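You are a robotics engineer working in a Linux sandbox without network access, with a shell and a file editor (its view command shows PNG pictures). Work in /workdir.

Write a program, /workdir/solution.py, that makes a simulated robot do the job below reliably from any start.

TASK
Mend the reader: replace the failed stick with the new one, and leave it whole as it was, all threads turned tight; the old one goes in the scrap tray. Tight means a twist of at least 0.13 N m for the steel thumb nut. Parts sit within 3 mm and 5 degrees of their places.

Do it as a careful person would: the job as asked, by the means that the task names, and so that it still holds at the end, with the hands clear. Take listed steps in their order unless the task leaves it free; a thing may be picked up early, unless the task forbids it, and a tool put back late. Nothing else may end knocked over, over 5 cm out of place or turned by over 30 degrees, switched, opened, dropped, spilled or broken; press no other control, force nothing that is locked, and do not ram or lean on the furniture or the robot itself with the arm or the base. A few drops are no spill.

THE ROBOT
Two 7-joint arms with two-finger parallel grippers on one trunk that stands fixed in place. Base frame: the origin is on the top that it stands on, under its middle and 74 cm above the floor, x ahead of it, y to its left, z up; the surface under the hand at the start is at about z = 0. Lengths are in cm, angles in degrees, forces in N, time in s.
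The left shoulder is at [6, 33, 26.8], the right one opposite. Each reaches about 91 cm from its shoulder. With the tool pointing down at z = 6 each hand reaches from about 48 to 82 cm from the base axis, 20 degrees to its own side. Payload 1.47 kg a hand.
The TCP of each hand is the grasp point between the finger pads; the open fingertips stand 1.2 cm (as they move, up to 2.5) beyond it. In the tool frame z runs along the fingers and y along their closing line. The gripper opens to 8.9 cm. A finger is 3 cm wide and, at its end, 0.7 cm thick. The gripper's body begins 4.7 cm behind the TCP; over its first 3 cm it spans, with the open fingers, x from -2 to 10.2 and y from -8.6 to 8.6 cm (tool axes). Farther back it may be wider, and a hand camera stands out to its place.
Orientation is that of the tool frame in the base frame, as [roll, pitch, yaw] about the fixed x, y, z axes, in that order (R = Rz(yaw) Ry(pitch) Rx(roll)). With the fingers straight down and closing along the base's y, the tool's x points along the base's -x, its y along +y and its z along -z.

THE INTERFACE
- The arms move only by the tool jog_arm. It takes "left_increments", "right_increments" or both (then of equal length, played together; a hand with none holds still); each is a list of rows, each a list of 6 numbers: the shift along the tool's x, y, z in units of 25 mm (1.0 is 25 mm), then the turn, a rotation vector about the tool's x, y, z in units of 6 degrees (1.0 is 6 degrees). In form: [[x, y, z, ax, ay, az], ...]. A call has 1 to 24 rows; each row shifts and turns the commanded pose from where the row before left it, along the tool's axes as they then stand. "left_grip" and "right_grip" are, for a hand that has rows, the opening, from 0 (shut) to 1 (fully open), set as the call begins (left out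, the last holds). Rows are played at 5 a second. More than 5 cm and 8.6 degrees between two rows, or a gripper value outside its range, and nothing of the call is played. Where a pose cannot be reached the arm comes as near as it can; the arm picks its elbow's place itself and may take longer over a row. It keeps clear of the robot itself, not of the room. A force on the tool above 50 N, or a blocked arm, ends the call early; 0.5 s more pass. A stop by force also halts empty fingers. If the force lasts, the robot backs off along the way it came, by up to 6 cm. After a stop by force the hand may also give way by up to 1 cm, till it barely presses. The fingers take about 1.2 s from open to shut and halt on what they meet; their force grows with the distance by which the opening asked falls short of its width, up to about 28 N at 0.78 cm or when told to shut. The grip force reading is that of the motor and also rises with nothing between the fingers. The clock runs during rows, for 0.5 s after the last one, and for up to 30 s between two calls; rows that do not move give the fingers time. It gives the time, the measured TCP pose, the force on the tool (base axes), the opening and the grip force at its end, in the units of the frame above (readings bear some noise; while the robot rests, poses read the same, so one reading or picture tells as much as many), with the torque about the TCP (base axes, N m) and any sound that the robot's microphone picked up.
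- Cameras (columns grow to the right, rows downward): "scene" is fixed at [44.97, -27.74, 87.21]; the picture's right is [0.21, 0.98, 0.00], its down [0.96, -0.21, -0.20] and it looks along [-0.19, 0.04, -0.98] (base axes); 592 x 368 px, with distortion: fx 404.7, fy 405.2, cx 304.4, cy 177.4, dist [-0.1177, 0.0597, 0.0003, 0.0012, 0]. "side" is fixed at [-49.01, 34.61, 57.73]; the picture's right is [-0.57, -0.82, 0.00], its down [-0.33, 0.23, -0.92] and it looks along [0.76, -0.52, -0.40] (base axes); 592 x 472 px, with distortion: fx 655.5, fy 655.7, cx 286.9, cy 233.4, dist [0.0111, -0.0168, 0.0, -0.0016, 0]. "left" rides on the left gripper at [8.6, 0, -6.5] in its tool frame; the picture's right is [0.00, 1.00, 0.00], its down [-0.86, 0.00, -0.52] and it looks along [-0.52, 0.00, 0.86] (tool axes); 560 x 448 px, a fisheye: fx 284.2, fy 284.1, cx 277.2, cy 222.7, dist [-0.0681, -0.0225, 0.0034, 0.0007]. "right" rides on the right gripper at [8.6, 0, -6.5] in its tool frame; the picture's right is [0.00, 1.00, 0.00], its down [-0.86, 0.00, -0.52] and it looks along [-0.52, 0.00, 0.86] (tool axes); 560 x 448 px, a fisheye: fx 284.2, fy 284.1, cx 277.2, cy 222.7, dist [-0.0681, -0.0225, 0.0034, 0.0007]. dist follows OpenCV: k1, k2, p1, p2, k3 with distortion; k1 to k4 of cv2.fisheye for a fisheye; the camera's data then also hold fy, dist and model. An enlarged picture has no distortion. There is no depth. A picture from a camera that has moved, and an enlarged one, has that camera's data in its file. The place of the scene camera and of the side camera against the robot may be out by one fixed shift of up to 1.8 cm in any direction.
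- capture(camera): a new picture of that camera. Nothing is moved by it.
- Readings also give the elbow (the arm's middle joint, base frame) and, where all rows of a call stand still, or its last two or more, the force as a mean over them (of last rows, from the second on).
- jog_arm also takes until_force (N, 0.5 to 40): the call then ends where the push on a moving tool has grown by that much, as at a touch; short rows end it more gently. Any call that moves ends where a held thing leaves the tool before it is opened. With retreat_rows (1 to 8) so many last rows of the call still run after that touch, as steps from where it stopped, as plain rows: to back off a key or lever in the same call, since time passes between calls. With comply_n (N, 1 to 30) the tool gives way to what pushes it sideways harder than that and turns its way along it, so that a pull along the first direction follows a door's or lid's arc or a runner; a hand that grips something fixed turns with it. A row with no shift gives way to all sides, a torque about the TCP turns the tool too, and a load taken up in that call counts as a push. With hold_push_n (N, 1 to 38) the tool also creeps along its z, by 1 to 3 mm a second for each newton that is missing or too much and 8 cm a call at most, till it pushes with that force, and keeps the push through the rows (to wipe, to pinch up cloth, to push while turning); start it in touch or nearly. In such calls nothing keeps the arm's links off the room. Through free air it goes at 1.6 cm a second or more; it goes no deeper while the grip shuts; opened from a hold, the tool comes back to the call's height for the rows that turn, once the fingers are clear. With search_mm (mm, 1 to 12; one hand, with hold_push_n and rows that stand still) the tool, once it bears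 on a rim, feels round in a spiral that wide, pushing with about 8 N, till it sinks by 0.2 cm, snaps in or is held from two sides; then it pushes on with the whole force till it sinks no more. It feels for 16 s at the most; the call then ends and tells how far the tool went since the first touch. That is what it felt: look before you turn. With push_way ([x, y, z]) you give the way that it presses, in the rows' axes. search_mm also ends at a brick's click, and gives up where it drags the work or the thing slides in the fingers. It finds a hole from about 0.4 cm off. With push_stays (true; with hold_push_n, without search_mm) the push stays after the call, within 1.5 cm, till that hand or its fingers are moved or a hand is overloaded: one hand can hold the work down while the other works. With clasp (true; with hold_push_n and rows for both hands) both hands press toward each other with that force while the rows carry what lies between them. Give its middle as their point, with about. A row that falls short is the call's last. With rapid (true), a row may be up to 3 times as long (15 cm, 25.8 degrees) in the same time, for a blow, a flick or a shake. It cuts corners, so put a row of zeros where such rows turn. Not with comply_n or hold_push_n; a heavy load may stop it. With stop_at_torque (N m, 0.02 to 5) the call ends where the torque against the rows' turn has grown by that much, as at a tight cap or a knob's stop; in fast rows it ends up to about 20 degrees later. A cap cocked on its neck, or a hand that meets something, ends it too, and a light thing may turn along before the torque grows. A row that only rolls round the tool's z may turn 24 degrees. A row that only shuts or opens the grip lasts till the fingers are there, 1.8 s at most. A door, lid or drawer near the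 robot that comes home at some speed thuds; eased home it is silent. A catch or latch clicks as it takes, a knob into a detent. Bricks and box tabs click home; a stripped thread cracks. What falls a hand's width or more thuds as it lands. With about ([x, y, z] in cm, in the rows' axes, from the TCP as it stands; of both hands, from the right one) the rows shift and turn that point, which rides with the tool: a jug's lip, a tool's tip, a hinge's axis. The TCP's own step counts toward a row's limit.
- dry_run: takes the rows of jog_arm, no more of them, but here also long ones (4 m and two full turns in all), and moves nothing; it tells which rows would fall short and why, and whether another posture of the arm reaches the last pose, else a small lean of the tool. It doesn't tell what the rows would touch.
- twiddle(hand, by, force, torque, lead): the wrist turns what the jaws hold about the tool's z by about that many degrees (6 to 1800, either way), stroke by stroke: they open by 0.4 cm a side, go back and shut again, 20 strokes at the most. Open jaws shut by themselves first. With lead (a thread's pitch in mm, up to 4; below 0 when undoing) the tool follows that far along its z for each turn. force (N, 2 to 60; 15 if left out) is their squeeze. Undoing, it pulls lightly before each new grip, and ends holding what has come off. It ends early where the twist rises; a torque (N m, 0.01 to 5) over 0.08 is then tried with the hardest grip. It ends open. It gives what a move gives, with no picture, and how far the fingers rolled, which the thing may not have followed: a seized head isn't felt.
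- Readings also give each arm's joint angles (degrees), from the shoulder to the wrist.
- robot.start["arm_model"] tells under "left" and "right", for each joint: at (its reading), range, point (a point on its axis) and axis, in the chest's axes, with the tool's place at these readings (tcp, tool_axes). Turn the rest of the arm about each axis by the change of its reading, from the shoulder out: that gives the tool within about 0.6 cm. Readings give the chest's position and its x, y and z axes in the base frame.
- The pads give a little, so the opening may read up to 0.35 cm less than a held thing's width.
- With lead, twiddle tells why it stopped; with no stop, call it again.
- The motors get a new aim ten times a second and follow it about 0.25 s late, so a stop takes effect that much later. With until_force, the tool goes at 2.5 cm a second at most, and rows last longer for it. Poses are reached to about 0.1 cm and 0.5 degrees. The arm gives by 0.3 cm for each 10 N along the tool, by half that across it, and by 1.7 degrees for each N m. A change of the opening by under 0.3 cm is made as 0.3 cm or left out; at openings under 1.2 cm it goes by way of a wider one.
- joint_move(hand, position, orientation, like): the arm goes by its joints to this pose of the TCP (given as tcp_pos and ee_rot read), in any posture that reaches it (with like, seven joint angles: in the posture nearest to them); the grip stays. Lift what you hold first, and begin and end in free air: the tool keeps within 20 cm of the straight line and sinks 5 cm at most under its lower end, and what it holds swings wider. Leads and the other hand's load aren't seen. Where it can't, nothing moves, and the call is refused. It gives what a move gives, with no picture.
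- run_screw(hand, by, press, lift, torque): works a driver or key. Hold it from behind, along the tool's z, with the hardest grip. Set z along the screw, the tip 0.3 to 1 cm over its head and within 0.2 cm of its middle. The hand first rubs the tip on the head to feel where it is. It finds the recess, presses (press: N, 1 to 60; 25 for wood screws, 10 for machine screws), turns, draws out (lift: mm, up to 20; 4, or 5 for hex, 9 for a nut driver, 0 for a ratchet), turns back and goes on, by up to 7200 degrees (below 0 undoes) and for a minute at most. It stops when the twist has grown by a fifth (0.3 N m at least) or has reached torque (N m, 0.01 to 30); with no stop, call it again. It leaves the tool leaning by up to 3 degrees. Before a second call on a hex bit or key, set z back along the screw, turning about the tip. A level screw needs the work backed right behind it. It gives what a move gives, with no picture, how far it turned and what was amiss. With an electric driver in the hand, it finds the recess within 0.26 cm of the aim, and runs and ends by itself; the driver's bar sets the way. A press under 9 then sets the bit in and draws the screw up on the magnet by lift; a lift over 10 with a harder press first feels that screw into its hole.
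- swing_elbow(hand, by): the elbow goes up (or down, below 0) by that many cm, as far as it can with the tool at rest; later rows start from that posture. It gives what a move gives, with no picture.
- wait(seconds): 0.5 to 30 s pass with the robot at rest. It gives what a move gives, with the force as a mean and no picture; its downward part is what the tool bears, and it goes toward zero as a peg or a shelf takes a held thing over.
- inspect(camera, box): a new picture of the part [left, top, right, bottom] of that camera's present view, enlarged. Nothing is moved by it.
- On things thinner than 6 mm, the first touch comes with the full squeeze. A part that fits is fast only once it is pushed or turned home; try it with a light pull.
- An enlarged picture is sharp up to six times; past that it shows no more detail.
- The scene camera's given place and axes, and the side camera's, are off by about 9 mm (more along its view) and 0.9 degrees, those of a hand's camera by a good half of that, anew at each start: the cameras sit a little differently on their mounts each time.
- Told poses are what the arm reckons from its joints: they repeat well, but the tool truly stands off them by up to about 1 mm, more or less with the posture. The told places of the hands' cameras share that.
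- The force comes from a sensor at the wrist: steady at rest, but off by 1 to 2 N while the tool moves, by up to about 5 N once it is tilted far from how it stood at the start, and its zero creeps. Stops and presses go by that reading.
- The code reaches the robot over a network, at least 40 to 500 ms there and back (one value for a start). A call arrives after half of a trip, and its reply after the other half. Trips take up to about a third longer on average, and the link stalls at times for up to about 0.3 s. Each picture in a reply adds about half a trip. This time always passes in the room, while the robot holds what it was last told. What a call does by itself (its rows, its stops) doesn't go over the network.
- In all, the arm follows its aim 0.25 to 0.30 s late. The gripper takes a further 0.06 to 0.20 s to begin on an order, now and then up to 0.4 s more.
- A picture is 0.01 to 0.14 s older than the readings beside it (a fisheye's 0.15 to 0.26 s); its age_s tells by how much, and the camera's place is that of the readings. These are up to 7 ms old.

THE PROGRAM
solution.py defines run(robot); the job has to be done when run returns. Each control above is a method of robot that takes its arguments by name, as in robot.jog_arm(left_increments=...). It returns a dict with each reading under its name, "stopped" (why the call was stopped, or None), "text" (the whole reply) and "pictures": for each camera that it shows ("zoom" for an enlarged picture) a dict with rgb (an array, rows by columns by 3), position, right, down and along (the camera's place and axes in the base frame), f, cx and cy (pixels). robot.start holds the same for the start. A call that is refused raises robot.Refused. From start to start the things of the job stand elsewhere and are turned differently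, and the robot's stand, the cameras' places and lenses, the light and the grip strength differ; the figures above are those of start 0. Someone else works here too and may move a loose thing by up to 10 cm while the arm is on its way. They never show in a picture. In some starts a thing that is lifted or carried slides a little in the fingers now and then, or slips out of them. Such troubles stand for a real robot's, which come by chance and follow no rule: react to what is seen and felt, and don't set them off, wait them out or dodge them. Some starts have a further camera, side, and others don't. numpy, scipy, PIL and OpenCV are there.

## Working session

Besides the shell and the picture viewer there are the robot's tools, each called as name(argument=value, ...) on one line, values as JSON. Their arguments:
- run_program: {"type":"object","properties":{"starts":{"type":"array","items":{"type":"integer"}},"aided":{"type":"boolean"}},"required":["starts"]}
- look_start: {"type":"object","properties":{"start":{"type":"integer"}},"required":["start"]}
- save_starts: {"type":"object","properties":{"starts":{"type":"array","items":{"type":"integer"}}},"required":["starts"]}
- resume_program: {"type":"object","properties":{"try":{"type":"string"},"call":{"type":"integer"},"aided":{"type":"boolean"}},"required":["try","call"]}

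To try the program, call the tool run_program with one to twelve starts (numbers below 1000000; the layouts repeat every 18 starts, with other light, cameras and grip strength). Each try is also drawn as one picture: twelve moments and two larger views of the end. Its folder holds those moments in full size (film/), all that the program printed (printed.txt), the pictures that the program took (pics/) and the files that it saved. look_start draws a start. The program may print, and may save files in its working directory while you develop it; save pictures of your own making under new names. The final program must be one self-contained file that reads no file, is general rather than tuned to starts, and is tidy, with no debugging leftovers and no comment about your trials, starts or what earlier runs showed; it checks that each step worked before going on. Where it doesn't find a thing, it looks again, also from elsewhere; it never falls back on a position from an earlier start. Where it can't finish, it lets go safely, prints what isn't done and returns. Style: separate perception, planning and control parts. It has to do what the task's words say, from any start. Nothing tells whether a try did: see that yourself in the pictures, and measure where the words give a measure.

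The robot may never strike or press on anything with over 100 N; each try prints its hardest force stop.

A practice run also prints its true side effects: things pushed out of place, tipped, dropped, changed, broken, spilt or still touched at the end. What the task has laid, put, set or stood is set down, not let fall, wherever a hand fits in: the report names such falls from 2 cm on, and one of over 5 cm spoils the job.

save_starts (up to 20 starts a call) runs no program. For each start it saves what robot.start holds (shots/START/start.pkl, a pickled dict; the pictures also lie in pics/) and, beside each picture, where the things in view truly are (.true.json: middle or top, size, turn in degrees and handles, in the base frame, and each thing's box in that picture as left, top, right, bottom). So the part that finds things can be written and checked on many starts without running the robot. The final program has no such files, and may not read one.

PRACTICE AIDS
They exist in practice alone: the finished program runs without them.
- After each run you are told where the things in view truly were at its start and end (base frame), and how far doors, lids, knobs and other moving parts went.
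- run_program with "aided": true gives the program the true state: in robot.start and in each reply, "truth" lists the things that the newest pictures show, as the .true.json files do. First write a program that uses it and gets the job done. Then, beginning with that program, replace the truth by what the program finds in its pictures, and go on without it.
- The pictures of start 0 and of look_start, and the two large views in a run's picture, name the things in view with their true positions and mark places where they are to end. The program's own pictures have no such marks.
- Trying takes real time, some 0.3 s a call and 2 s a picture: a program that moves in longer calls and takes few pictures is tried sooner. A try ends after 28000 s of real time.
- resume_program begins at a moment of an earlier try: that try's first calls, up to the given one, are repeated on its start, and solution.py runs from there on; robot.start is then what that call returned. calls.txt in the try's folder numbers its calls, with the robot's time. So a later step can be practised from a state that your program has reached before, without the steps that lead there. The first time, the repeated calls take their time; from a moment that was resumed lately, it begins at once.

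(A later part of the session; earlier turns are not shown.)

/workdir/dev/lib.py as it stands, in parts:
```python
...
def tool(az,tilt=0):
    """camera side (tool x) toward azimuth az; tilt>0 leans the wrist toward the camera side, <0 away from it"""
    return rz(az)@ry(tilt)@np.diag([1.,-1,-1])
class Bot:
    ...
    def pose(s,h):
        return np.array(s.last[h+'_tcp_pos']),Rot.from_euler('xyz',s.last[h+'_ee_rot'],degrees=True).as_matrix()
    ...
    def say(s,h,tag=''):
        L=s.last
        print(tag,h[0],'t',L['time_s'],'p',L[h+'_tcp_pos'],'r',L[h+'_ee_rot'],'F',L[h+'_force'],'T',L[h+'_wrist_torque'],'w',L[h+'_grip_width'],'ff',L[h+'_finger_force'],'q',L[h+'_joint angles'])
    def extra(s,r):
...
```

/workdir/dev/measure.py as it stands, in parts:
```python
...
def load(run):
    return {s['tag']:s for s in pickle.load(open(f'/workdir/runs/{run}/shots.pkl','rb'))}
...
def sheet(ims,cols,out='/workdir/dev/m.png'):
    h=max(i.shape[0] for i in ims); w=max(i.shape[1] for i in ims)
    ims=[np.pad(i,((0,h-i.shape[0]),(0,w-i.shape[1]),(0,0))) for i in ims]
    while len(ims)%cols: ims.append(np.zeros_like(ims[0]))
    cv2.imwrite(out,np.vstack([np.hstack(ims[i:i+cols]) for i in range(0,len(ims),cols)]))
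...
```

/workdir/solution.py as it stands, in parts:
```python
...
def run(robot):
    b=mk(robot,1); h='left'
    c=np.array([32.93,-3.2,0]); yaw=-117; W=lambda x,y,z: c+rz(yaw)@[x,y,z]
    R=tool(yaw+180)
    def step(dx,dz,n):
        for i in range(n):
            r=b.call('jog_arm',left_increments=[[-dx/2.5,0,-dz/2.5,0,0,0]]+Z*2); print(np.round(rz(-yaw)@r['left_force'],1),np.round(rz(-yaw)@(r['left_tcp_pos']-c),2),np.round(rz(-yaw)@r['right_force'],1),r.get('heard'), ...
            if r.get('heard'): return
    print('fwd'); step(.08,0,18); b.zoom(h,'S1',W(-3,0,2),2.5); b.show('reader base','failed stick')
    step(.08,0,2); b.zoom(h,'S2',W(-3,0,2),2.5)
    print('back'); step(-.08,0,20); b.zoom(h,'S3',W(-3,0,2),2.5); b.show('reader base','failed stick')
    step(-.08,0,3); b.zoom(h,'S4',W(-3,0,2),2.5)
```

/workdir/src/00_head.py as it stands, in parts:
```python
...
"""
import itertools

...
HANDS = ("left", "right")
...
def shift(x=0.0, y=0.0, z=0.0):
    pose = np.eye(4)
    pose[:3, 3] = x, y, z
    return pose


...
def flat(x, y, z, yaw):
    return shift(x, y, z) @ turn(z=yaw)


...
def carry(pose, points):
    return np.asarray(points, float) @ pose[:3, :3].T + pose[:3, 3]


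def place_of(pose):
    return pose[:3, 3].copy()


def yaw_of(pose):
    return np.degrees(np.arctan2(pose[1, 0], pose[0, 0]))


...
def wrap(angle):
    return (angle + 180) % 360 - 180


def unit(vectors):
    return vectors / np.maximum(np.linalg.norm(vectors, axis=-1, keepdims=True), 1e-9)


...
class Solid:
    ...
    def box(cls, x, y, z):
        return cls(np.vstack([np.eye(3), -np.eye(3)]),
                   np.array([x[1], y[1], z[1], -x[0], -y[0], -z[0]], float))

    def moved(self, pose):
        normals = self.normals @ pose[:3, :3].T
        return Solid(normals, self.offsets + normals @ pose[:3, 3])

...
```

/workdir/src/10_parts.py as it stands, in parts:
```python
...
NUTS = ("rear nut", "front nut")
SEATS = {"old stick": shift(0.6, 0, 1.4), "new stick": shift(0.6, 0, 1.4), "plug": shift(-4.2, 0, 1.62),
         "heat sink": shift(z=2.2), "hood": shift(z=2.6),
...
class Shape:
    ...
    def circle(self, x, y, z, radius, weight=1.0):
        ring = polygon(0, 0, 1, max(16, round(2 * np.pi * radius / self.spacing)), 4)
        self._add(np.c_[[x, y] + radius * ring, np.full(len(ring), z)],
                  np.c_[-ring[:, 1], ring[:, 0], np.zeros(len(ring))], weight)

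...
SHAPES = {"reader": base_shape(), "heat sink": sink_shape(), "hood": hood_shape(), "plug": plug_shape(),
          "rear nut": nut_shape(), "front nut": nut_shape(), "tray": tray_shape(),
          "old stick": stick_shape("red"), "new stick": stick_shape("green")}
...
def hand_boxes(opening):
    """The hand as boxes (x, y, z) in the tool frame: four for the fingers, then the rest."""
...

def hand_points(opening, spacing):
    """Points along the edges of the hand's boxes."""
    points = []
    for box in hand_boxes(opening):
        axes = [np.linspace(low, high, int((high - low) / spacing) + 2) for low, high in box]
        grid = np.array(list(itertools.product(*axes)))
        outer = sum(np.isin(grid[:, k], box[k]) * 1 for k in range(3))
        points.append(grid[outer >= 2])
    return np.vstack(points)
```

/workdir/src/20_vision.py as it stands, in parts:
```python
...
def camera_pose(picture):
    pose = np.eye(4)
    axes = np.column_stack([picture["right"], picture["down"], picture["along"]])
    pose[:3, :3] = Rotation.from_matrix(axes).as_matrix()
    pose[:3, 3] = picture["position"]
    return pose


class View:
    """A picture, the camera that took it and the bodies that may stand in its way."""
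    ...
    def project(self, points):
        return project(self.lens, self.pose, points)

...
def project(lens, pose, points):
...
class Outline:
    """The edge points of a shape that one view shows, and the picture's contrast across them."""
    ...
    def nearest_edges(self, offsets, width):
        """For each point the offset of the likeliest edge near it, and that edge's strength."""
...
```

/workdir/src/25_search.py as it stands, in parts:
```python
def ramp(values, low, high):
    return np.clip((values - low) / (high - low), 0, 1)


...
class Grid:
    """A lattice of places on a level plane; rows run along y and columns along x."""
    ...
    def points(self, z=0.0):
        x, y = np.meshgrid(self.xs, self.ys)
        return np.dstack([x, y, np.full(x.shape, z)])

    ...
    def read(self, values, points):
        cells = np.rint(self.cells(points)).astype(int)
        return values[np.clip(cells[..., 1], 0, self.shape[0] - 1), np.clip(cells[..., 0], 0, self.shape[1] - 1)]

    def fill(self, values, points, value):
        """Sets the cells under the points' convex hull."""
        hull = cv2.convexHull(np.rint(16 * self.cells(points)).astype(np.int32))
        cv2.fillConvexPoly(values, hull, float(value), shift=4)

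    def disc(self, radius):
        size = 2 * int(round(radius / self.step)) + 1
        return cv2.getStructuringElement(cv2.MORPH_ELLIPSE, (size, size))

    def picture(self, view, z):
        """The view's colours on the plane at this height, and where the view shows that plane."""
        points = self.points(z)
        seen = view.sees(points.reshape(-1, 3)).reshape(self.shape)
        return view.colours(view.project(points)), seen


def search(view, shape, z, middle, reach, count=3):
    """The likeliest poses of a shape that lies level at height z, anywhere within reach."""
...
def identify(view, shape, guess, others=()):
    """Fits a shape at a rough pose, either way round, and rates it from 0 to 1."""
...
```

View /workdir/dev/m.png

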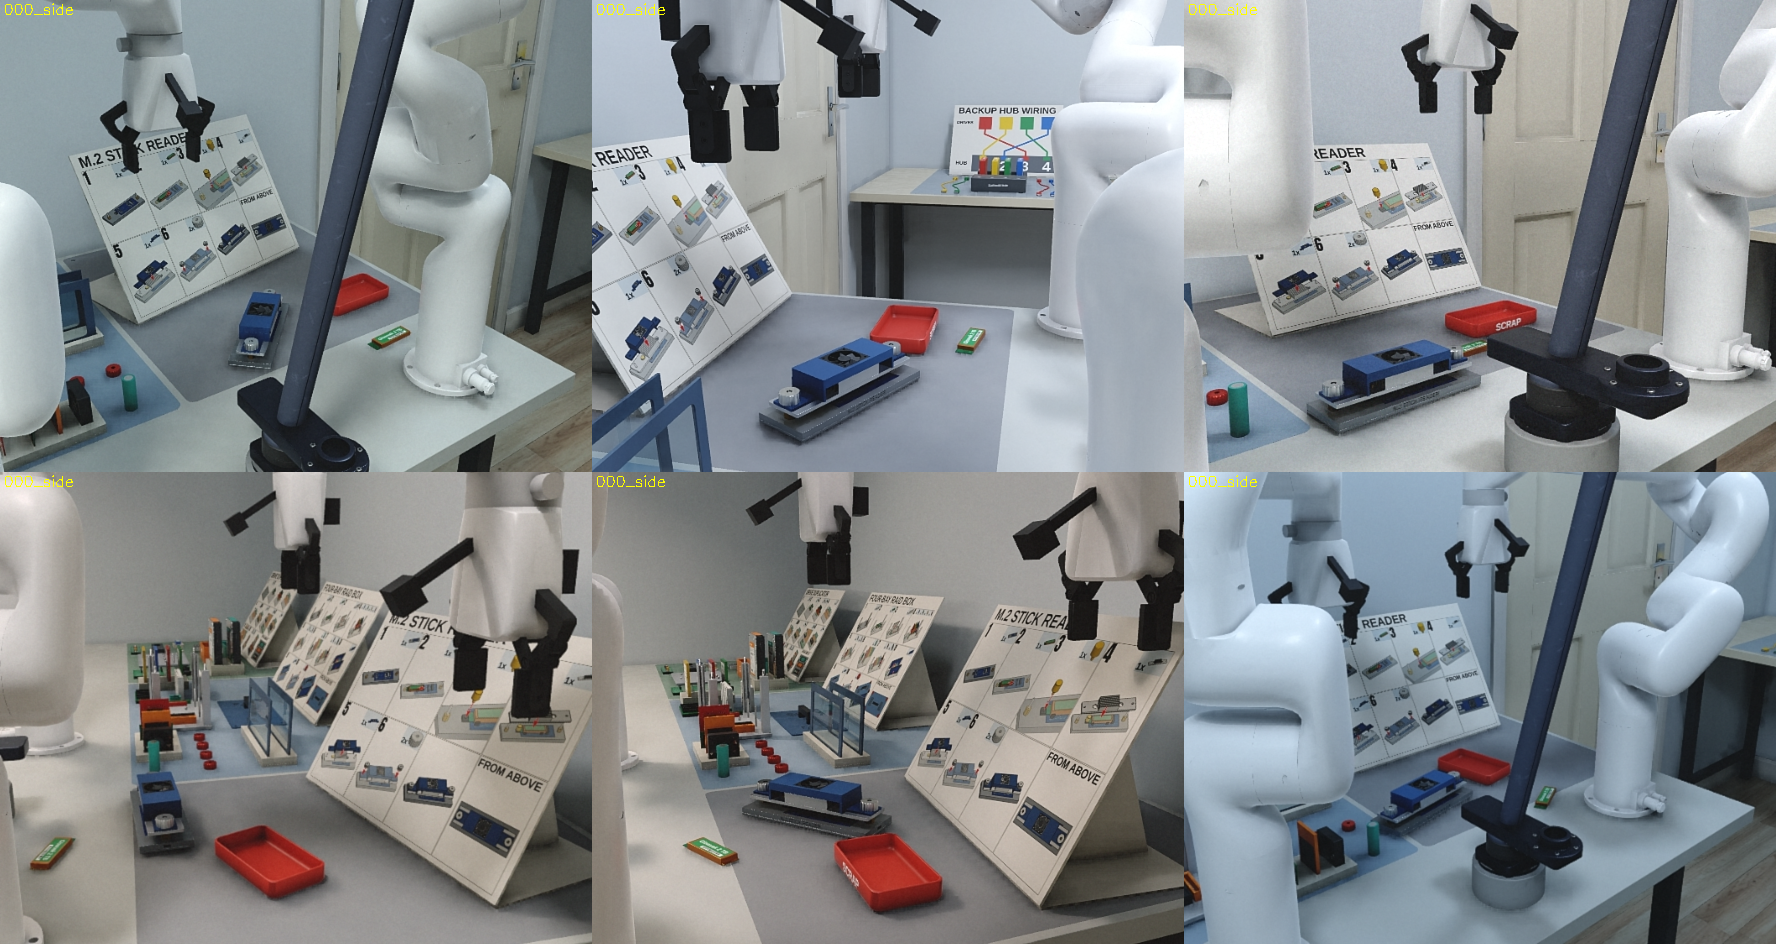

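```bash
cd /workdir && cat > dev/t_body.py <<'E'
import sys,pickle,glob
for f in sorted(glob.glob('/workdir/src/[0-2]*.py')): exec(open(f).read())
np.set_printoptions(precision=2,suppress=True,linewidth=170)
ims=[]
for i,cam in ((13,'side'),(0,'side'),(2,'scene'),(3,'scene'),(9,'scene'),(1,'side')):
    s=pickle.load(open(f'/workdir/shots/{i}/start.pkl','rb')); p=s['pictures'][cam]; v=View(p,camera_pose(p)); k=1.5
    im=cv2.resize(v.rgb[:,:,::-1],None,fx=k,fy=k)
    def ball(c,r,col):
        c=np.array(c,float)
        if (c-v.eye)@v.pose[:3,2]<10: return
        u=v.project(c[None])[0]*k; cv2.circle(im,tuple(int(x) for x in u),int(r*k*p['f']/((c-v.eye)@v.pose[:3,2])),col,1,cv2.LINE_AA)
    for h in HANDS:
        m=s['arm_model'][h]; P=np.array(m['point'])+[0,0,26.8]; A=np.array(m['axis'])
        for j in (1,2,3,4,6): ball(P[j],5,(0,0,255))
        for j in (1,3,5):
            for t in (3,6,9): ball(P[j]+t*A[j],.5,(0,160,0))
        if i==13: print(h,m['at'],P,A,sep='\n')
    for z in range(0,90,10): ball((0,0,z),.5,(255,0,0)); ball((-10,0,z),.5,(255,0,255))
    ball((7,0,12),.5,(0,255,255))
    ims.append(im)
exec(open('/workdir/dev/measure.py').read().split('def sheet')[1].split('def adjust')[0].join(['def sheet','']))
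sheet(ims,2)
E
python3 dev/t_body.py
```

```text
left
[40.3, -8.64, 0.45, 115.1, 0.06, 73.52, -139.26]
[[ 6.   33.   26.8 ]
 [ 6.   33.   26.8 ]
 [ 2.64 35.85 55.77]
 [ 6.58 32.46 56.56]
 [33.13  9.59 54.29]
 [33.13  9.59 54.29]
 [38.89  4.63 44.59]]
[[ 0.    0.   -1.  ]
 [ 0.65  0.76  0.  ]
 [ 0.11 -0.1  -0.99]
 [ 0.65  0.76  0.  ]
 [-0.73  0.63  0.28]
 [ 0.65  0.76  0.  ]
 [-0.    0.    1.  ]]
right
[71.91, -47.63, -39.4, 125.6, -28.05, 94.29, -139.44]
[[  6.   -33.    26.8 ]
 [  6.   -33.    26.8 ]
 [ -0.72 -53.58  46.55]
 [  3.3  -52.01  49.55]
 [ 31.18 -32.79  58.83]
 [ 31.18 -32.79  58.83]
 [ 36.92 -27.85  49.11]]
[[ 0.    0.    1.  ]
 [-0.95  0.31  0.  ]
 [-0.23 -0.7   0.67]
 [-0.6   0.65  0.47]
 [ 0.76  0.65  0.07]
 [-0.65  0.76 -0.  ]
 [-0.   -0.   -1.  ]]
```

View /workdir/dev/m.png

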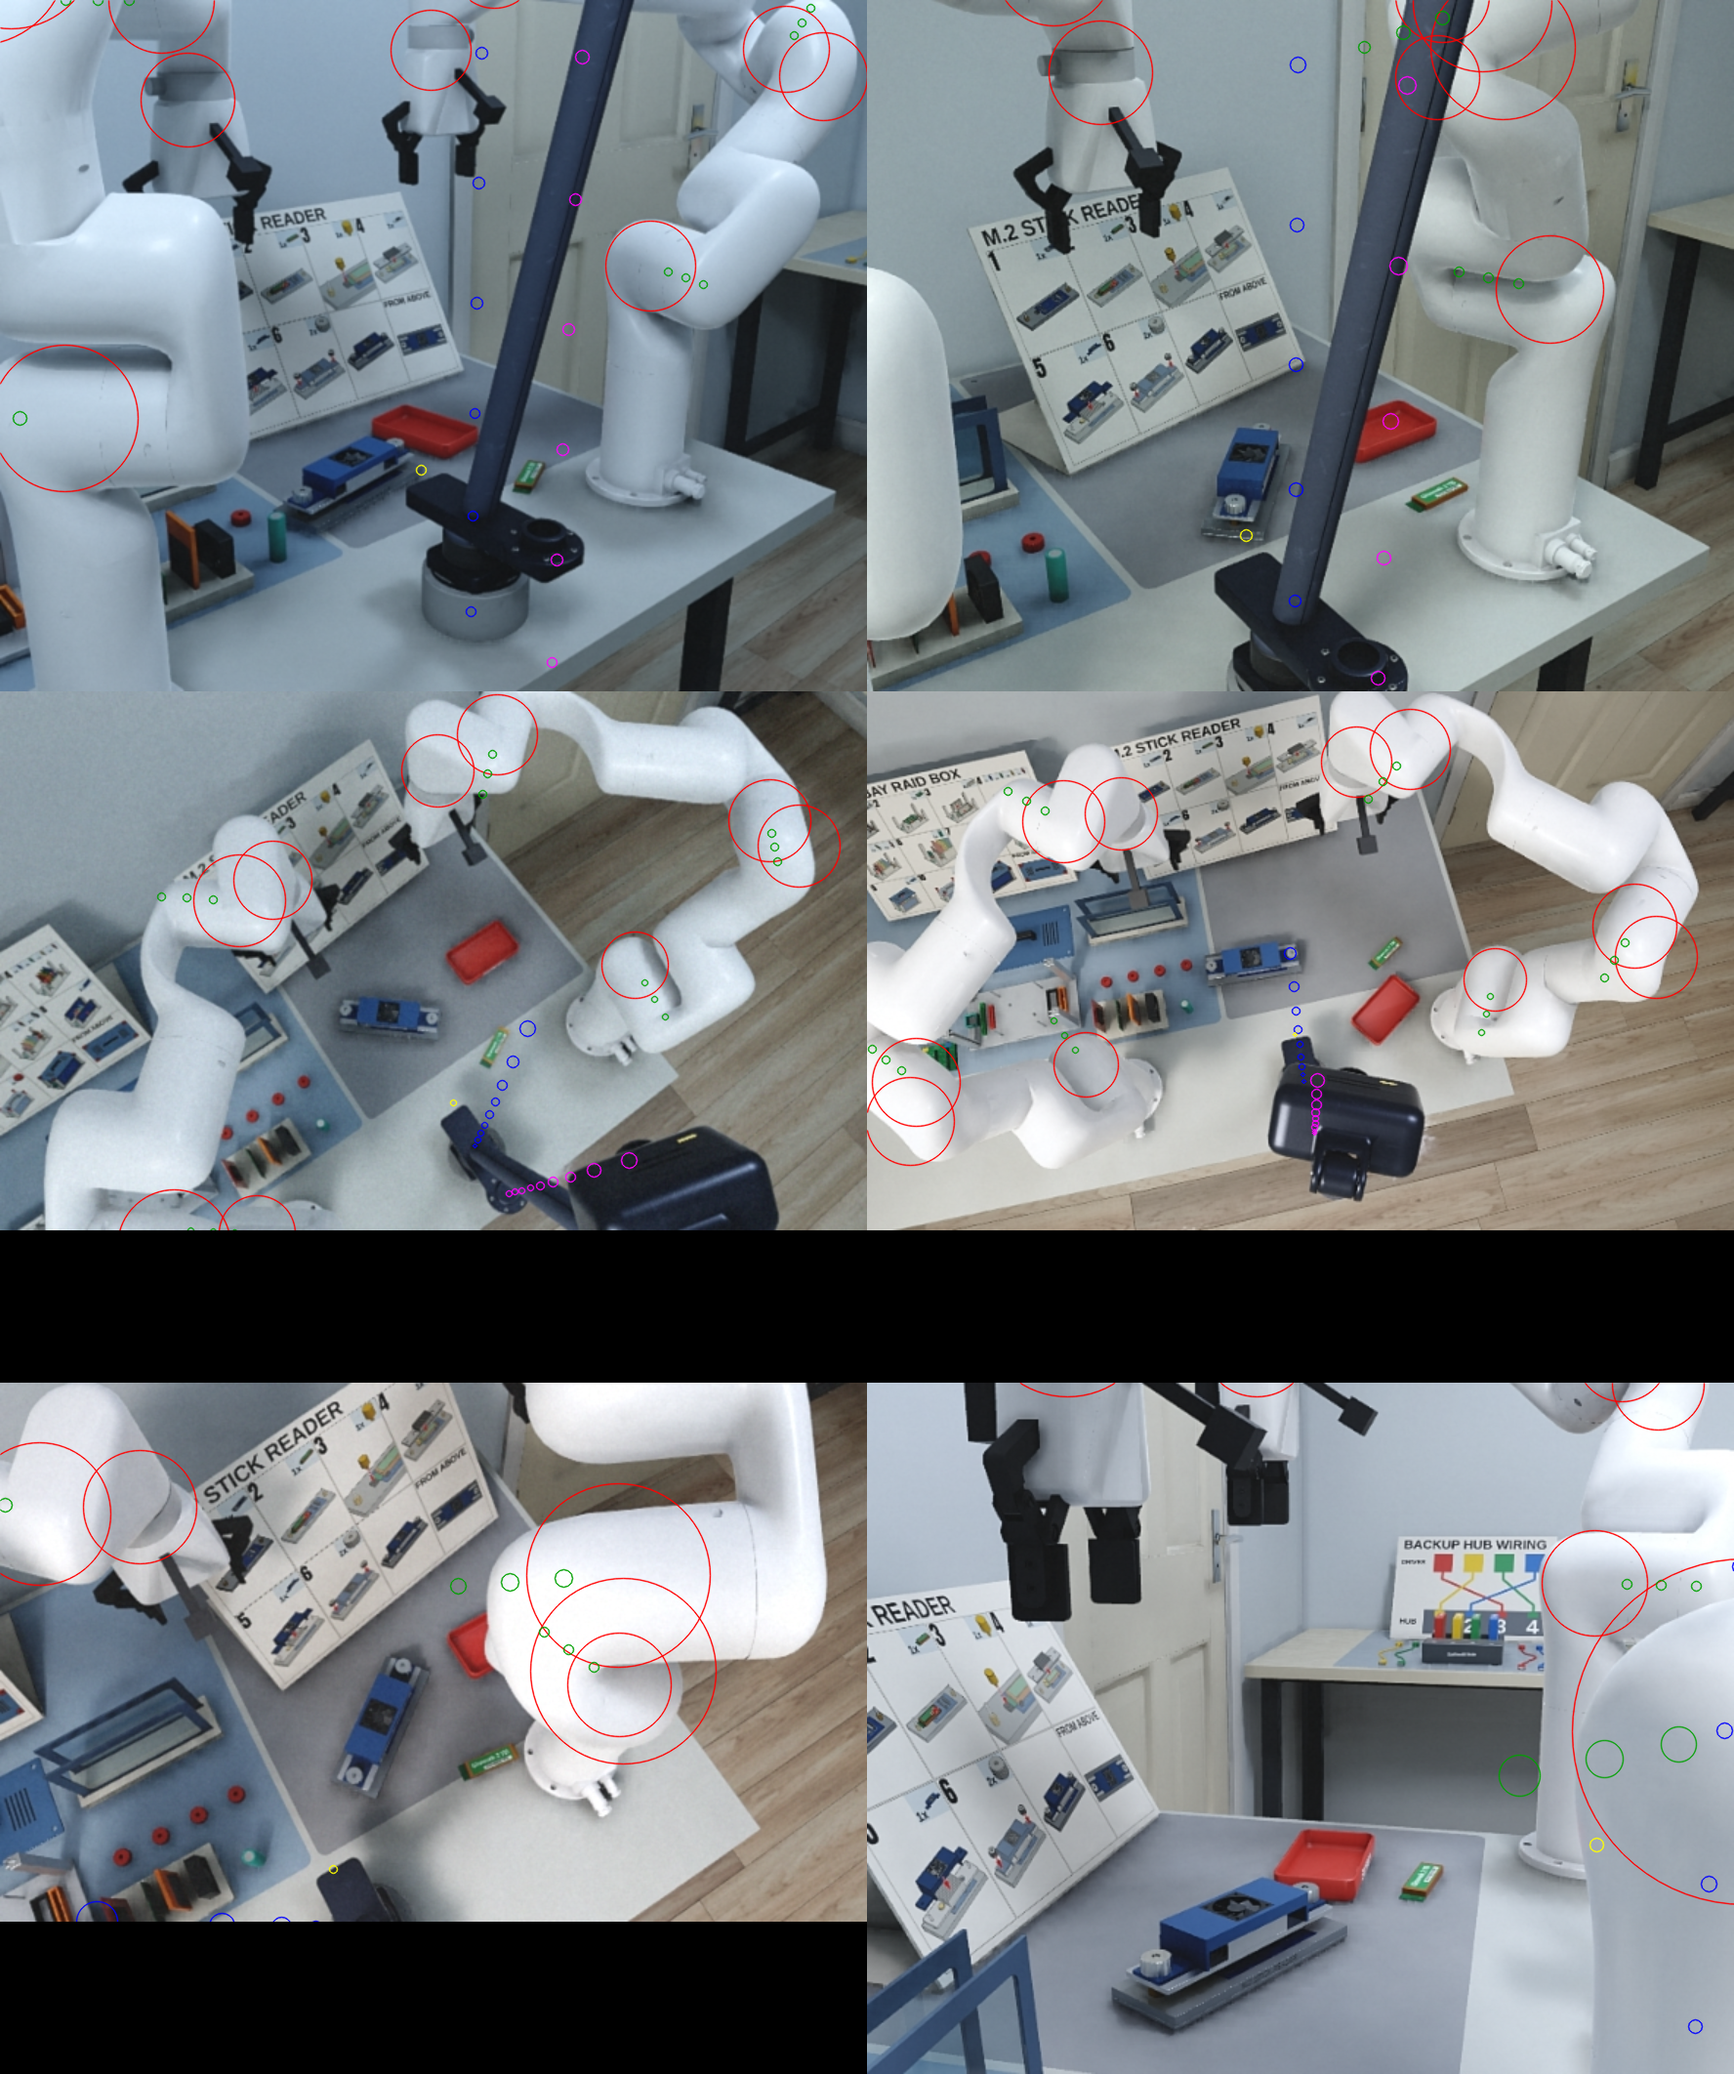

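```bash
cd /workdir
cat > src/27_world.py <<'E'


class World:
    """Where everything is.  Each thing stands on the table or rides on another thing or a hand."""

    def __init__(self):
        self.places = {}

    def put(self, name, pose, parent=None):
        """Notes a thing's pose, given in its parent's frame if it has one."""
        self.places[name] = parent, pose

    def pose(self, name):
        parent, pose = self.places[name]
        return pose if parent is None else self.pose(parent) @ pose

    def parent(self, name):
        return self.places[name][0]

    def offset(self, name):
        return self.places[name][1]

    def riders(self, name):
        return [rider for rider, (parent, _) in self.places.items() if parent == name]

    def root(self, name):
        parent = self.parent(name)
        return name if parent is None else self.root(parent)

    def things(self, without=()):
        return [name for name in self.places if name in SHAPES and name not in without]

    def shape(self, name):
        """A thing's shape together with all that rides on it."""
        whole = copy.deepcopy(SHAPES[name])
        for rider in self.riders(name):
            whole.add(SHAPES[rider], self.offset(rider))
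        return whole

    def solids(self, without=()):
        return [solid.moved(self.pose(name)) for name in self.things(without) for solid in SHAPES[name].solids]


class Floor:
    """A map of the table from above: where it is bare and how high the other things may stand."""

    SLOPE, LOW_THINGS, TALL_THINGS = 2.6, 11.5, 27.0

    def __init__(self):
        self.grid = Grid((-12, -85), (80, 60), 0.4)
        self.known = np.zeros(self.grid.shape, bool)
        self.clutter = np.zeros(self.grid.shape, bool)
        self.heights = np.zeros(self.grid.shape, np.float32)

    def update(self, view, world):
        """Takes in what an overhead view shows of the table between the known things."""
        grid = self.grid
        colours, seen = grid.picture(view, 0.0)
        hidden = np.zeros(grid.shape, np.uint8)
        for name in world.things():
            corners = carry(world.pose(name), SHAPES[name].corners())
            cast = view.eye + (corners - view.eye) * view.eye[2] / (view.eye[2] - corners[:, 2:])
            grid.fill(hidden, np.vstack([corners, cast]), 1)
        seen &= cv2.dilate(hidden, grid.disc(1.6)) == 0
        near = seen & (np.linalg.norm(grid.points() - place_of(world.pose("reader")), axis=2) < 22)
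        if near.sum() < 500:
            return
        marked, bright = self.marks(colours, near)
        closed = cv2.morphologyEx((marked & seen).astype(np.uint8), cv2.MORPH_CLOSE, grid.disc(3.2)) > 0
        self.clutter[seen] = closed[seen]
        self.known |= seen
        paper = cv2.GaussianBlur((bright & closed & seen).astype(np.float32), (0, 0), 3.5 / grid.step) > 0.45
        limit = np.where(cv2.dilate(paper.astype(np.uint8), grid.disc(3)) > 0, self.TALL_THINGS, self.LOW_THINGS)
        heights = np.minimum(self.clutter * (1.5 + self.SLOPE * self.depth(self.clutter)), limit)
        self.heights[seen] = heights[seen]

    def marks(self, colours, near):
        """Which cells look like neither table nor mat, and which are bright."""
        logs = np.log(colours + 12)
        warmth, greenness = logs[..., 0] - logs[..., 2], logs[..., 1] - logs[..., [0, 2]].mean(2)
        warmth = warmth - np.percentile(warmth[near], 55)
        greenness = greenness - np.median(greenness[near])
        light = logs.mean(2) - np.percentile(logs.mean(2)[near], 35)
        strokes = cv2.morphologyEx(light.astype(np.float32), cv2.MORPH_BLACKHAT, self.grid.disc(1.2))
        marked = (warmth > 0.2) | (warmth < -0.62) | (np.abs(greenness) > 0.12) | (light < -0.8) | (strokes > 0.17)
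        return marked, (light > 0.1) & (np.abs(warmth) < 0.2)

    def depth(self, mask):
        """How far each cell lies inside the mask."""
        return self.grid.step * cv2.distanceTransform(mask.astype(np.uint8), cv2.DIST_L2, 5)

    def terrain(self, world, without=()):
        """The height of all that stands on the table."""
        heights = self.heights.copy()
        for name in world.things(without):
            if world.root(name) not in HANDS:
                corners, layer = carry(world.pose(name), SHAPES[name].corners()), np.zeros_like(heights)
                self.grid.fill(layer, corners, corners[:, 2].max())
                heights = np.maximum(heights, layer)
        return heights
E
sed -i 's/^import itertools/import copy\nimport itertools/' src/00_head.py
cat > dev/offline.py <<'E'
import sys,pickle,time,glob
for f in sorted(glob.glob('/workdir/src/[0-3]*.py')): exec(compile(open(f).read(),f,'exec'))
sys.path.insert(0,'/workdir/dev'); from truth import things
np.set_printoptions(precision=2,suppress=True,linewidth=170)
def sheet(ims,cols,out='/workdir/dev/m.png'):
    h=max(i.shape[0] for i in ims); w=max(i.shape[1] for i in ims)
    ims=[np.pad(i,((0,h-i.shape[0]),(0,w-i.shape[1]),(0,0))) for i in ims]
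    while len(ims)%cols: ims.append(np.zeros_like(ims[0]))
    cv2.imwrite(out,np.vstack([np.hstack(ims[i:i+cols]) for i in range(0,len(ims),cols)]))
def start(i): return pickle.load(open(f'/workdir/shots/{i}/start.pkl','rb'))
def true_world(i):
    T={t['name']:t for t in things(i)}; w=World()
    c=lambda n:T[n].get('centre',T[n].get('top'))[:2]
    w.put('reader',flat(*c('reader base'),0,T['reader base']['yaw']))
    for n in SEATS:
        if n!='new stick': w.put(n,SEATS[n],'reader')
    w.put('tray',flat(*c('scrap tray'),0,T['scrap tray']['yaw']))
    w.put('new stick',flat(*c('new stick'),0,T['new stick']['yaw']-90)@shift(0.28))
    return w
def draw(view,shape,pose,k=1.6,name=''):
    o=Outline(view,shape,pose,3); im=cv2.resize(view.rgb[:,:,::-1],None,fx=k,fy=k,interpolation=cv2.INTER_CUBIC)
    if len(o.points):
        e,s=o.nearest_edges(np.zeros(len(o.points)),1.5)
        for p,ee,ss in zip(o.pixels,e,s):
            cv2.circle(im,tuple(int(v) for v in ((p+.5)*k-.5)*16),20,(0,255,0) if abs(ee)<1 and ss>.35 else (0,0,255),-1,cv2.LINE_AA,4)
    cv2.putText(im,name,(3,14),0,.5,(0,255,255),1)
    return im
E
cat > dev/t_search.py <<'E'
exec(open('/workdir/dev/offline.py').read())
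for i in range(18):
    s=start(i); W=true_world(i)
    p=s['pictures']['scene']; v=View(p,camera_pose(p)); out=[]; t0=time.time()
    for name,z in (('hood',2.6),('tray',0),('new stick',0)):
        C=search(v,SHAPES[name],z,(32,-20),45); R=[identify(v,SHAPES[name],c) for c in C]
        t=W.pose(name); d=[np.linalg.norm(place_of(f.pose)[:2]-t[:2,3]) for _,f in R]
        out.append(name+' '+' '.join(f'{r:.2f}/{dd:.0f}' for (r,_),dd in zip(R,d))+f' yaw {wrap(yaw_of(R[0][1].pose)-yaw_of(t)):.0f}')
    print(i,' | '.join(out),round(time.time()-t0,1))
E
python3 dev/t_search.py
```

```text
0 hood 0.83/2 0.42/4 0.14/32 yaw -180 | tray 0.95/2 0.77/2 0.47/0 yaw 0 | new stick 0.35/2 0.00/39 0.00/38 yaw 5 1.7
1 hood 0.80/3 0.44/3 0.07/4 yaw -179 | tray 0.99/3 0.77/2 0.55/4 yaw -179 | new stick 0.50/3 0.48/3 0.00/48 yaw 1 1.8
2 hood 0.72/2 0.47/3 0.15/25 yaw 180 | tray 0.94/2 0.68/2 0.55/3 yaw 180 | new stick 0.40/3 0.31/1 0.36/4 yaw -173 1.8
3 hood 0.86/1 0.49/2 0.47/1 yaw -179 | tray 1.00/1 0.74/1 0.83/1 yaw 180 | new stick 0.57/2 0.21/1 0.00/41 yaw -178 1.7
4 hood 0.90/1 0.24/8 0.28/7 yaw 180 | tray 1.00/1 0.87/2 0.66/2 yaw -1 | new stick 0.22/1 0.00/52 0.28/2 yaw 2 1.7
5 hood 0.79/1 0.49/1 0.45/2 yaw -180 | tray 0.91/1 0.68/2 0.46/2 yaw -180 | new stick 0.41/1 0.00/49 0.53/1 yaw 1 1.7
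6 hood 0.86/0 0.14/56 0.53/2 yaw -179 | tray 0.92/0 0.98/2 0.56/1 yaw -180 | new stick 0.50/0 0.47/2 0.66/1 yaw 1 1.7
7 hood 0.83/3 0.44/4 0.25/10 yaw -179 | tray 0.85/2 0.93/2 0.77/3 yaw 1 | new stick 0.46/2 0.36/1 0.00/45 yaw 1 1.7
8 hood 0.77/1 0.33/35 0.48/2 yaw -180 | tray 0.85/1 0.56/2 0.66/1 yaw -180 | new stick 0.62/1 0.56/2 0.77/1 yaw 2 1.7
9 hood 0.80/0 0.37/2 0.41/2 yaw 180 | tray 0.05/6 0.05/5 0.00/21 yaw -105 | new stick 0.30/0 0.18/5 0.29/1 yaw 0 1.7
10 hood 0.71/2 0.40/1 0.46/2 yaw 179 | tray 0.73/2 0.58/1 0.78/3 yaw 179 | new stick 0.28/2 0.44/1 0.00/26 yaw -1 1.7
11 hood 0.77/1 0.38/1 0.33/3 yaw -180 | tray 0.85/2 0.61/3 0.51/1 yaw 2 | new stick 0.54/0 0.43/3 0.00/69 yaw -178 1.7
12 hood 0.84/3 0.41/1 0.45/4 yaw 180 | tray 0.71/3 0.52/4 0.44/2 yaw 180 | new stick 0.49/3 0.50/4 0.41/2 yaw 1 1.7
13 hood 0.89/1 0.47/2 0.24/32 yaw -180 | tray 0.99/1 0.73/0 0.84/2 yaw 1 | new stick 0.61/1 0.00/40 0.50/2 yaw 1 1.8
14 hood 0.82/3 0.34/2 0.39/2 yaw 179 | tray 0.69/2 0.84/3 0.80/2 yaw -180 | new stick 0.71/2 0.51/4 0.00/60 yaw -0 1.8
15 hood 0.91/1 0.26/56 0.24/60 yaw 180 | tray 1.00/2 0.61/1 0.95/2 yaw -1 | new stick 0.37/2 0.00/14 0.00/16 yaw 0 1.7
16 hood 0.88/1 0.41/3 0.40/1 yaw 179 | tray 0.91/1 0.84/1 0.72/2 yaw 178 | new stick 0.20/1 0.00/37 0.00/37 yaw -1 1.7
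17 hood 0.77/0 0.27/7 0.39/2 yaw 179 | tray 0.61/1 0.52/2 0.32/2 yaw -1 | new stick 0.64/1 0.54/1 0.21/3 yaw 0 1.7
```

```bash
cd /workdir && cat > src/30_arms.py <<'E'


# ======================================================================================
# Planning
# ======================================================================================

# The robot as spheres.  Arm: (joint, {joint: cm along its axis}, radius).  Others: (x, y, z, radius).
COLUMN = [(0, {0: -24}, 6.3), (0, {0: -16}, 5.3), (0, {0: -8}, 5.6)]
UPPER_ARM = [(0, {}, 5.3), (0, {1: 7.5}, 5.3), (0, {1: 7.5, 2: 10}, 5.3), (0, {2: 12}, 5.3), (0, {2: 20}, 5.0)]
FOREARM = [(2, {}, 5.0), (3, {}, 5.0), (3, {3: -6.5}, 5.0), (4, {4: -34, 3: -5}, 5.0), (4, {4: -29}, 5.0),
           (4, {4: -22}, 4.7), (4, {4: -15}, 4.7), (4, {4: -8, 5: -5}, 4.0)]
WRIST = [(4, {5: -6.5}, 4.5), (4, {}, 4.7), (6, {6: -9}, 4.5), (6, {6: -3}, 4.3)]
HAND = np.array([(0, 0, -11, 5.3), (0, 0, -5.5, 5.5), (0, 0, 0, 2.5), (9.3, 0, -8.6, 2.8), (-4.5, 0, -10.6, 2.8)])
MAST = np.array([(0, 0, 4, 5.5), (4.5, 0, 9.3, 3.5), (-7, 0, 9.3, 4.5)]
                + [(-0.22 * (z - 10), 0, z, 2.8) for z in range(12, 66, 5)] + [(-12, 0, 74, 12)])
HAND_BODY = np.unique(np.vstack([box_edges(box, 2.5) for box in hand_boxes(4.0)[4:-1]]), axis=0)


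def gaps(first, second):
    """The least gap between two sets of spheres (..., n, 4) and (..., m, 4)."""
    first, second = first[..., :, None, :], second[..., None, :, :]
    between_middles = np.linalg.norm(first[..., :3] - second[..., :3], axis=-1)
    return (between_middles - first[..., 3] - second[..., 3]).min((-1, -2))


def tightness(room, enough, none):
    """A cost that is 0 with enough room, 1 with none, and grows on from there."""
    return np.maximum((enough - room) / (enough - none), 0) ** 2


class Chain:
    """An arm's kinematics, for many postures (n, 7) at once."""

    def __init__(self, model, chest):
        self.at, (self.low, self.high) = np.array(model["at"]), np.array(model["range"]).T
        self.points = np.array(model["point"]) + chest
        self.axes = unit(np.array(model["axis"]))
        self.side = np.sign(self.axes[0, 2])    # one arm is the other's mirror image
        self.tool = shift(*(np.array(model["tcp"]) + chest))
        self.tool[:3, :3] = Rotation.from_matrix(np.transpose(model["tool_axes"])).as_matrix()
        self.shoulder = self.points[0]

    def forward(self, joints):
        """The tool poses, and a point and an axis for each joint."""
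        pose = np.tile(np.eye(4), (len(joints), 1, 1))
        points, axes = [], []
        for point, axis, angles in zip(self.points, self.axes, np.radians(joints - self.at).T):
            points.append(pose[:, :3, :3] @ point + pose[:, :3, 3])
            axes.append(pose[:, :3, :3] @ axis)
            cross = np.cross(np.eye(3), axis)
            link = np.tile(np.eye(4), (len(joints), 1, 1))
            link[:, :3, :3] += np.multiply.outer(np.sin(angles), cross)
            link[:, :3, :3] += np.multiply.outer(1 - np.cos(angles), cross @ cross)
            link[:, :3, 3] = point - link[:, :3, :3] @ point
            pose = pose @ link
        return pose @ self.tool, np.stack(points, 1), np.stack(axes, 1)

    @staticmethod
    def jacobian(tools, points, axes):
        return np.concatenate([np.cross(axes, tools[:, None, :3, 3] - points) / 25, axes], 2).transpose(0, 2, 1)

    def solve(self, joints, goals, steps, free=False):
        """Moves the postures toward the goals; also gives how far they miss, in cm.

        free: the joints may pass their limits on the way, as when a posture is sought afresh.
        """
        for step in range(steps + 1):
            tools, points, axes = self.forward(joints)
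            turns = Rotation.from_matrix(goals[:, :3, :3] @ tools[:, :3, :3].transpose(0, 2, 1)).as_rotvec()
            errors = np.c_[(goals[:, :3, 3] - tools[:, :3, 3]) / 25, turns]
            if step == steps:
                return joints, 25 * np.linalg.norm(errors, axis=1)
            rates = self.jacobian(tools, points, axes)
            if not free:
                rates = rates * ramp(np.minimum(joints - self.low, self.high - joints), -3, 12)[:, None] ** 0.5
            square = rates @ rates.transpose(0, 2, 1) + 1e-3 * np.eye(6)
            change = np.degrees(rates.transpose(0, 2, 1) @ np.linalg.solve(square, errors[..., None]))[..., 0]
            joints = joints + change * np.minimum(1, 35 / (np.abs(change).max(1, keepdims=True) + 1e-9))
            joints = wrap(joints - 2) + 2 if free else np.clip(joints, self.low, self.high)

    def seeds(self, goals, count, random):
        """Postures, elbow up, from which to seek each goal: (goals, count, 7)."""
        bearing = np.degrees(np.arctan2(*(goals[:, 1::-1, 3] - self.shoulder[1::-1]).T))
        seeds = random.uniform([-50, -30, -70, 60, -175, -40, -175], [50, 60, 70, 165, 175, 110, 175],
                               (len(goals), count, 7))
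        seeds[:, ::2, 4] /= 4
        seeds[..., 0] += self.side * bearing[:, None]
        return seeds

    def spheres(self, tools, points, axes):
        arm = [np.c_[points[:, joint] + sum(self.side * length * axes[:, k] for k, length in along.items()),
                     np.full(len(tools), radius)] for joint, along, radius in COLUMN + UPPER_ARM + FOREARM + WRIST]
        hand = [np.c_[tools[:, :3, :3] @ sphere[:3] + tools[:, :3, 3], np.full(len(tools), sphere[3])]
                for sphere in HAND]
        return np.stack(arm + hand, 1)

    def body(self, joints):
        return self.spheres(*self.forward(np.array([joints], float)))[0]
E
python3 - <<'E'
import re
s=open('/workdir/src/10_parts.py').read()
a=s.index('def hand_points')
s=s[:a]+'''def box_edges(box, spacing):
    """Points along a box's edges."""
    axes = [np.linspace(low, high, int((high - low) / spacing) + 2) for low, high in box]
    grid = np.array(list(itertools.product(*axes)))
    return grid[sum(np.isin(grid[:, k], box[k]) * 1 for k in range(3)) >= 2]
'''
open('/workdir/src/10_parts.py','w').write(s)
E
cat > dev/t_floor.py <<'E'
exec(open('/workdir/dev/offline.py').read())
ims=[]
for i in map(int,sys.argv[1:]):
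    s=start(i); W=true_world(i); p=s['pictures']['scene']; pose=camera_pose(p); v=View(p,pose)
    r,f=identify(v,SHAPES['hood'],search(v,SHAPES['hood'],2.6,(32,-20),45)[0])
    pose=shift(*(place_of(W.pose('hood'))-place_of(f.pose)))@pose
    balls=np.vstack([Chain(s['arm_model'][h],[0,0,26.8]).body(s[h+'_joint angles']) for h in HANDS]+[MAST])
    v=View(p,pose,[Ball(b[:3],b[3]+2.5) for b in balls]); F=Floor(); t=time.time(); F.update(v,W); print(time.time()-t)
    col,seen=F.grid.picture(v,0); im=col[:,:,::-1].astype(np.uint8).copy(); im[~F.known]//=2
    for lev,c in ((1,(0,255,255)),(6,(0,128,255)),(11,(0,0,255)),(20,(255,0,255))):
        cs,_=cv2.findContours((F.heights>lev).astype(np.uint8),cv2.RETR_LIST,cv2.CHAIN_APPROX_NONE); cv2.drawContours(im,cs,-1,c,1)
    im=cv2.resize(np.ascontiguousarray(im.transpose(1,0,2)[::-1,::-1]),None,fx=1.6,fy=1.6); cv2.putText(im,str(i),(3,20),0,.7,(0,255,0),2); ims.append(im)
sheet(ims,3)
E
python3 - <<'E'
s=open('/workdir/src/00_head.py').read()
s+='''

class Ball:
    def __init__(self, middle, radius):
        self.middle, self.radius = middle, radius

    def hides(self, points, eye):
        """Whether the ball lies on the line from each point to the eye."""
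        toward = self.middle - eye
        return unit(points - eye) @ toward > np.sqrt(max(toward @ toward - self.radius ** 2, 0))
'''
open('/workdir/src/00_head.py','w').write(s)
E
python3 dev/t_floor.py 0 1 2 4 6 7 9 12 13 15 16 17
```

```text
0.143782377243042
0.1492147445678711
0.1490941047668457
0.12657499313354492
0.1620180606842041
0.14183783531188965
0.1303555965423584
0.13953018188476562
0.13126659393310547
0.1370542049407959
0.12618565559387207
0.1336069107055664
```

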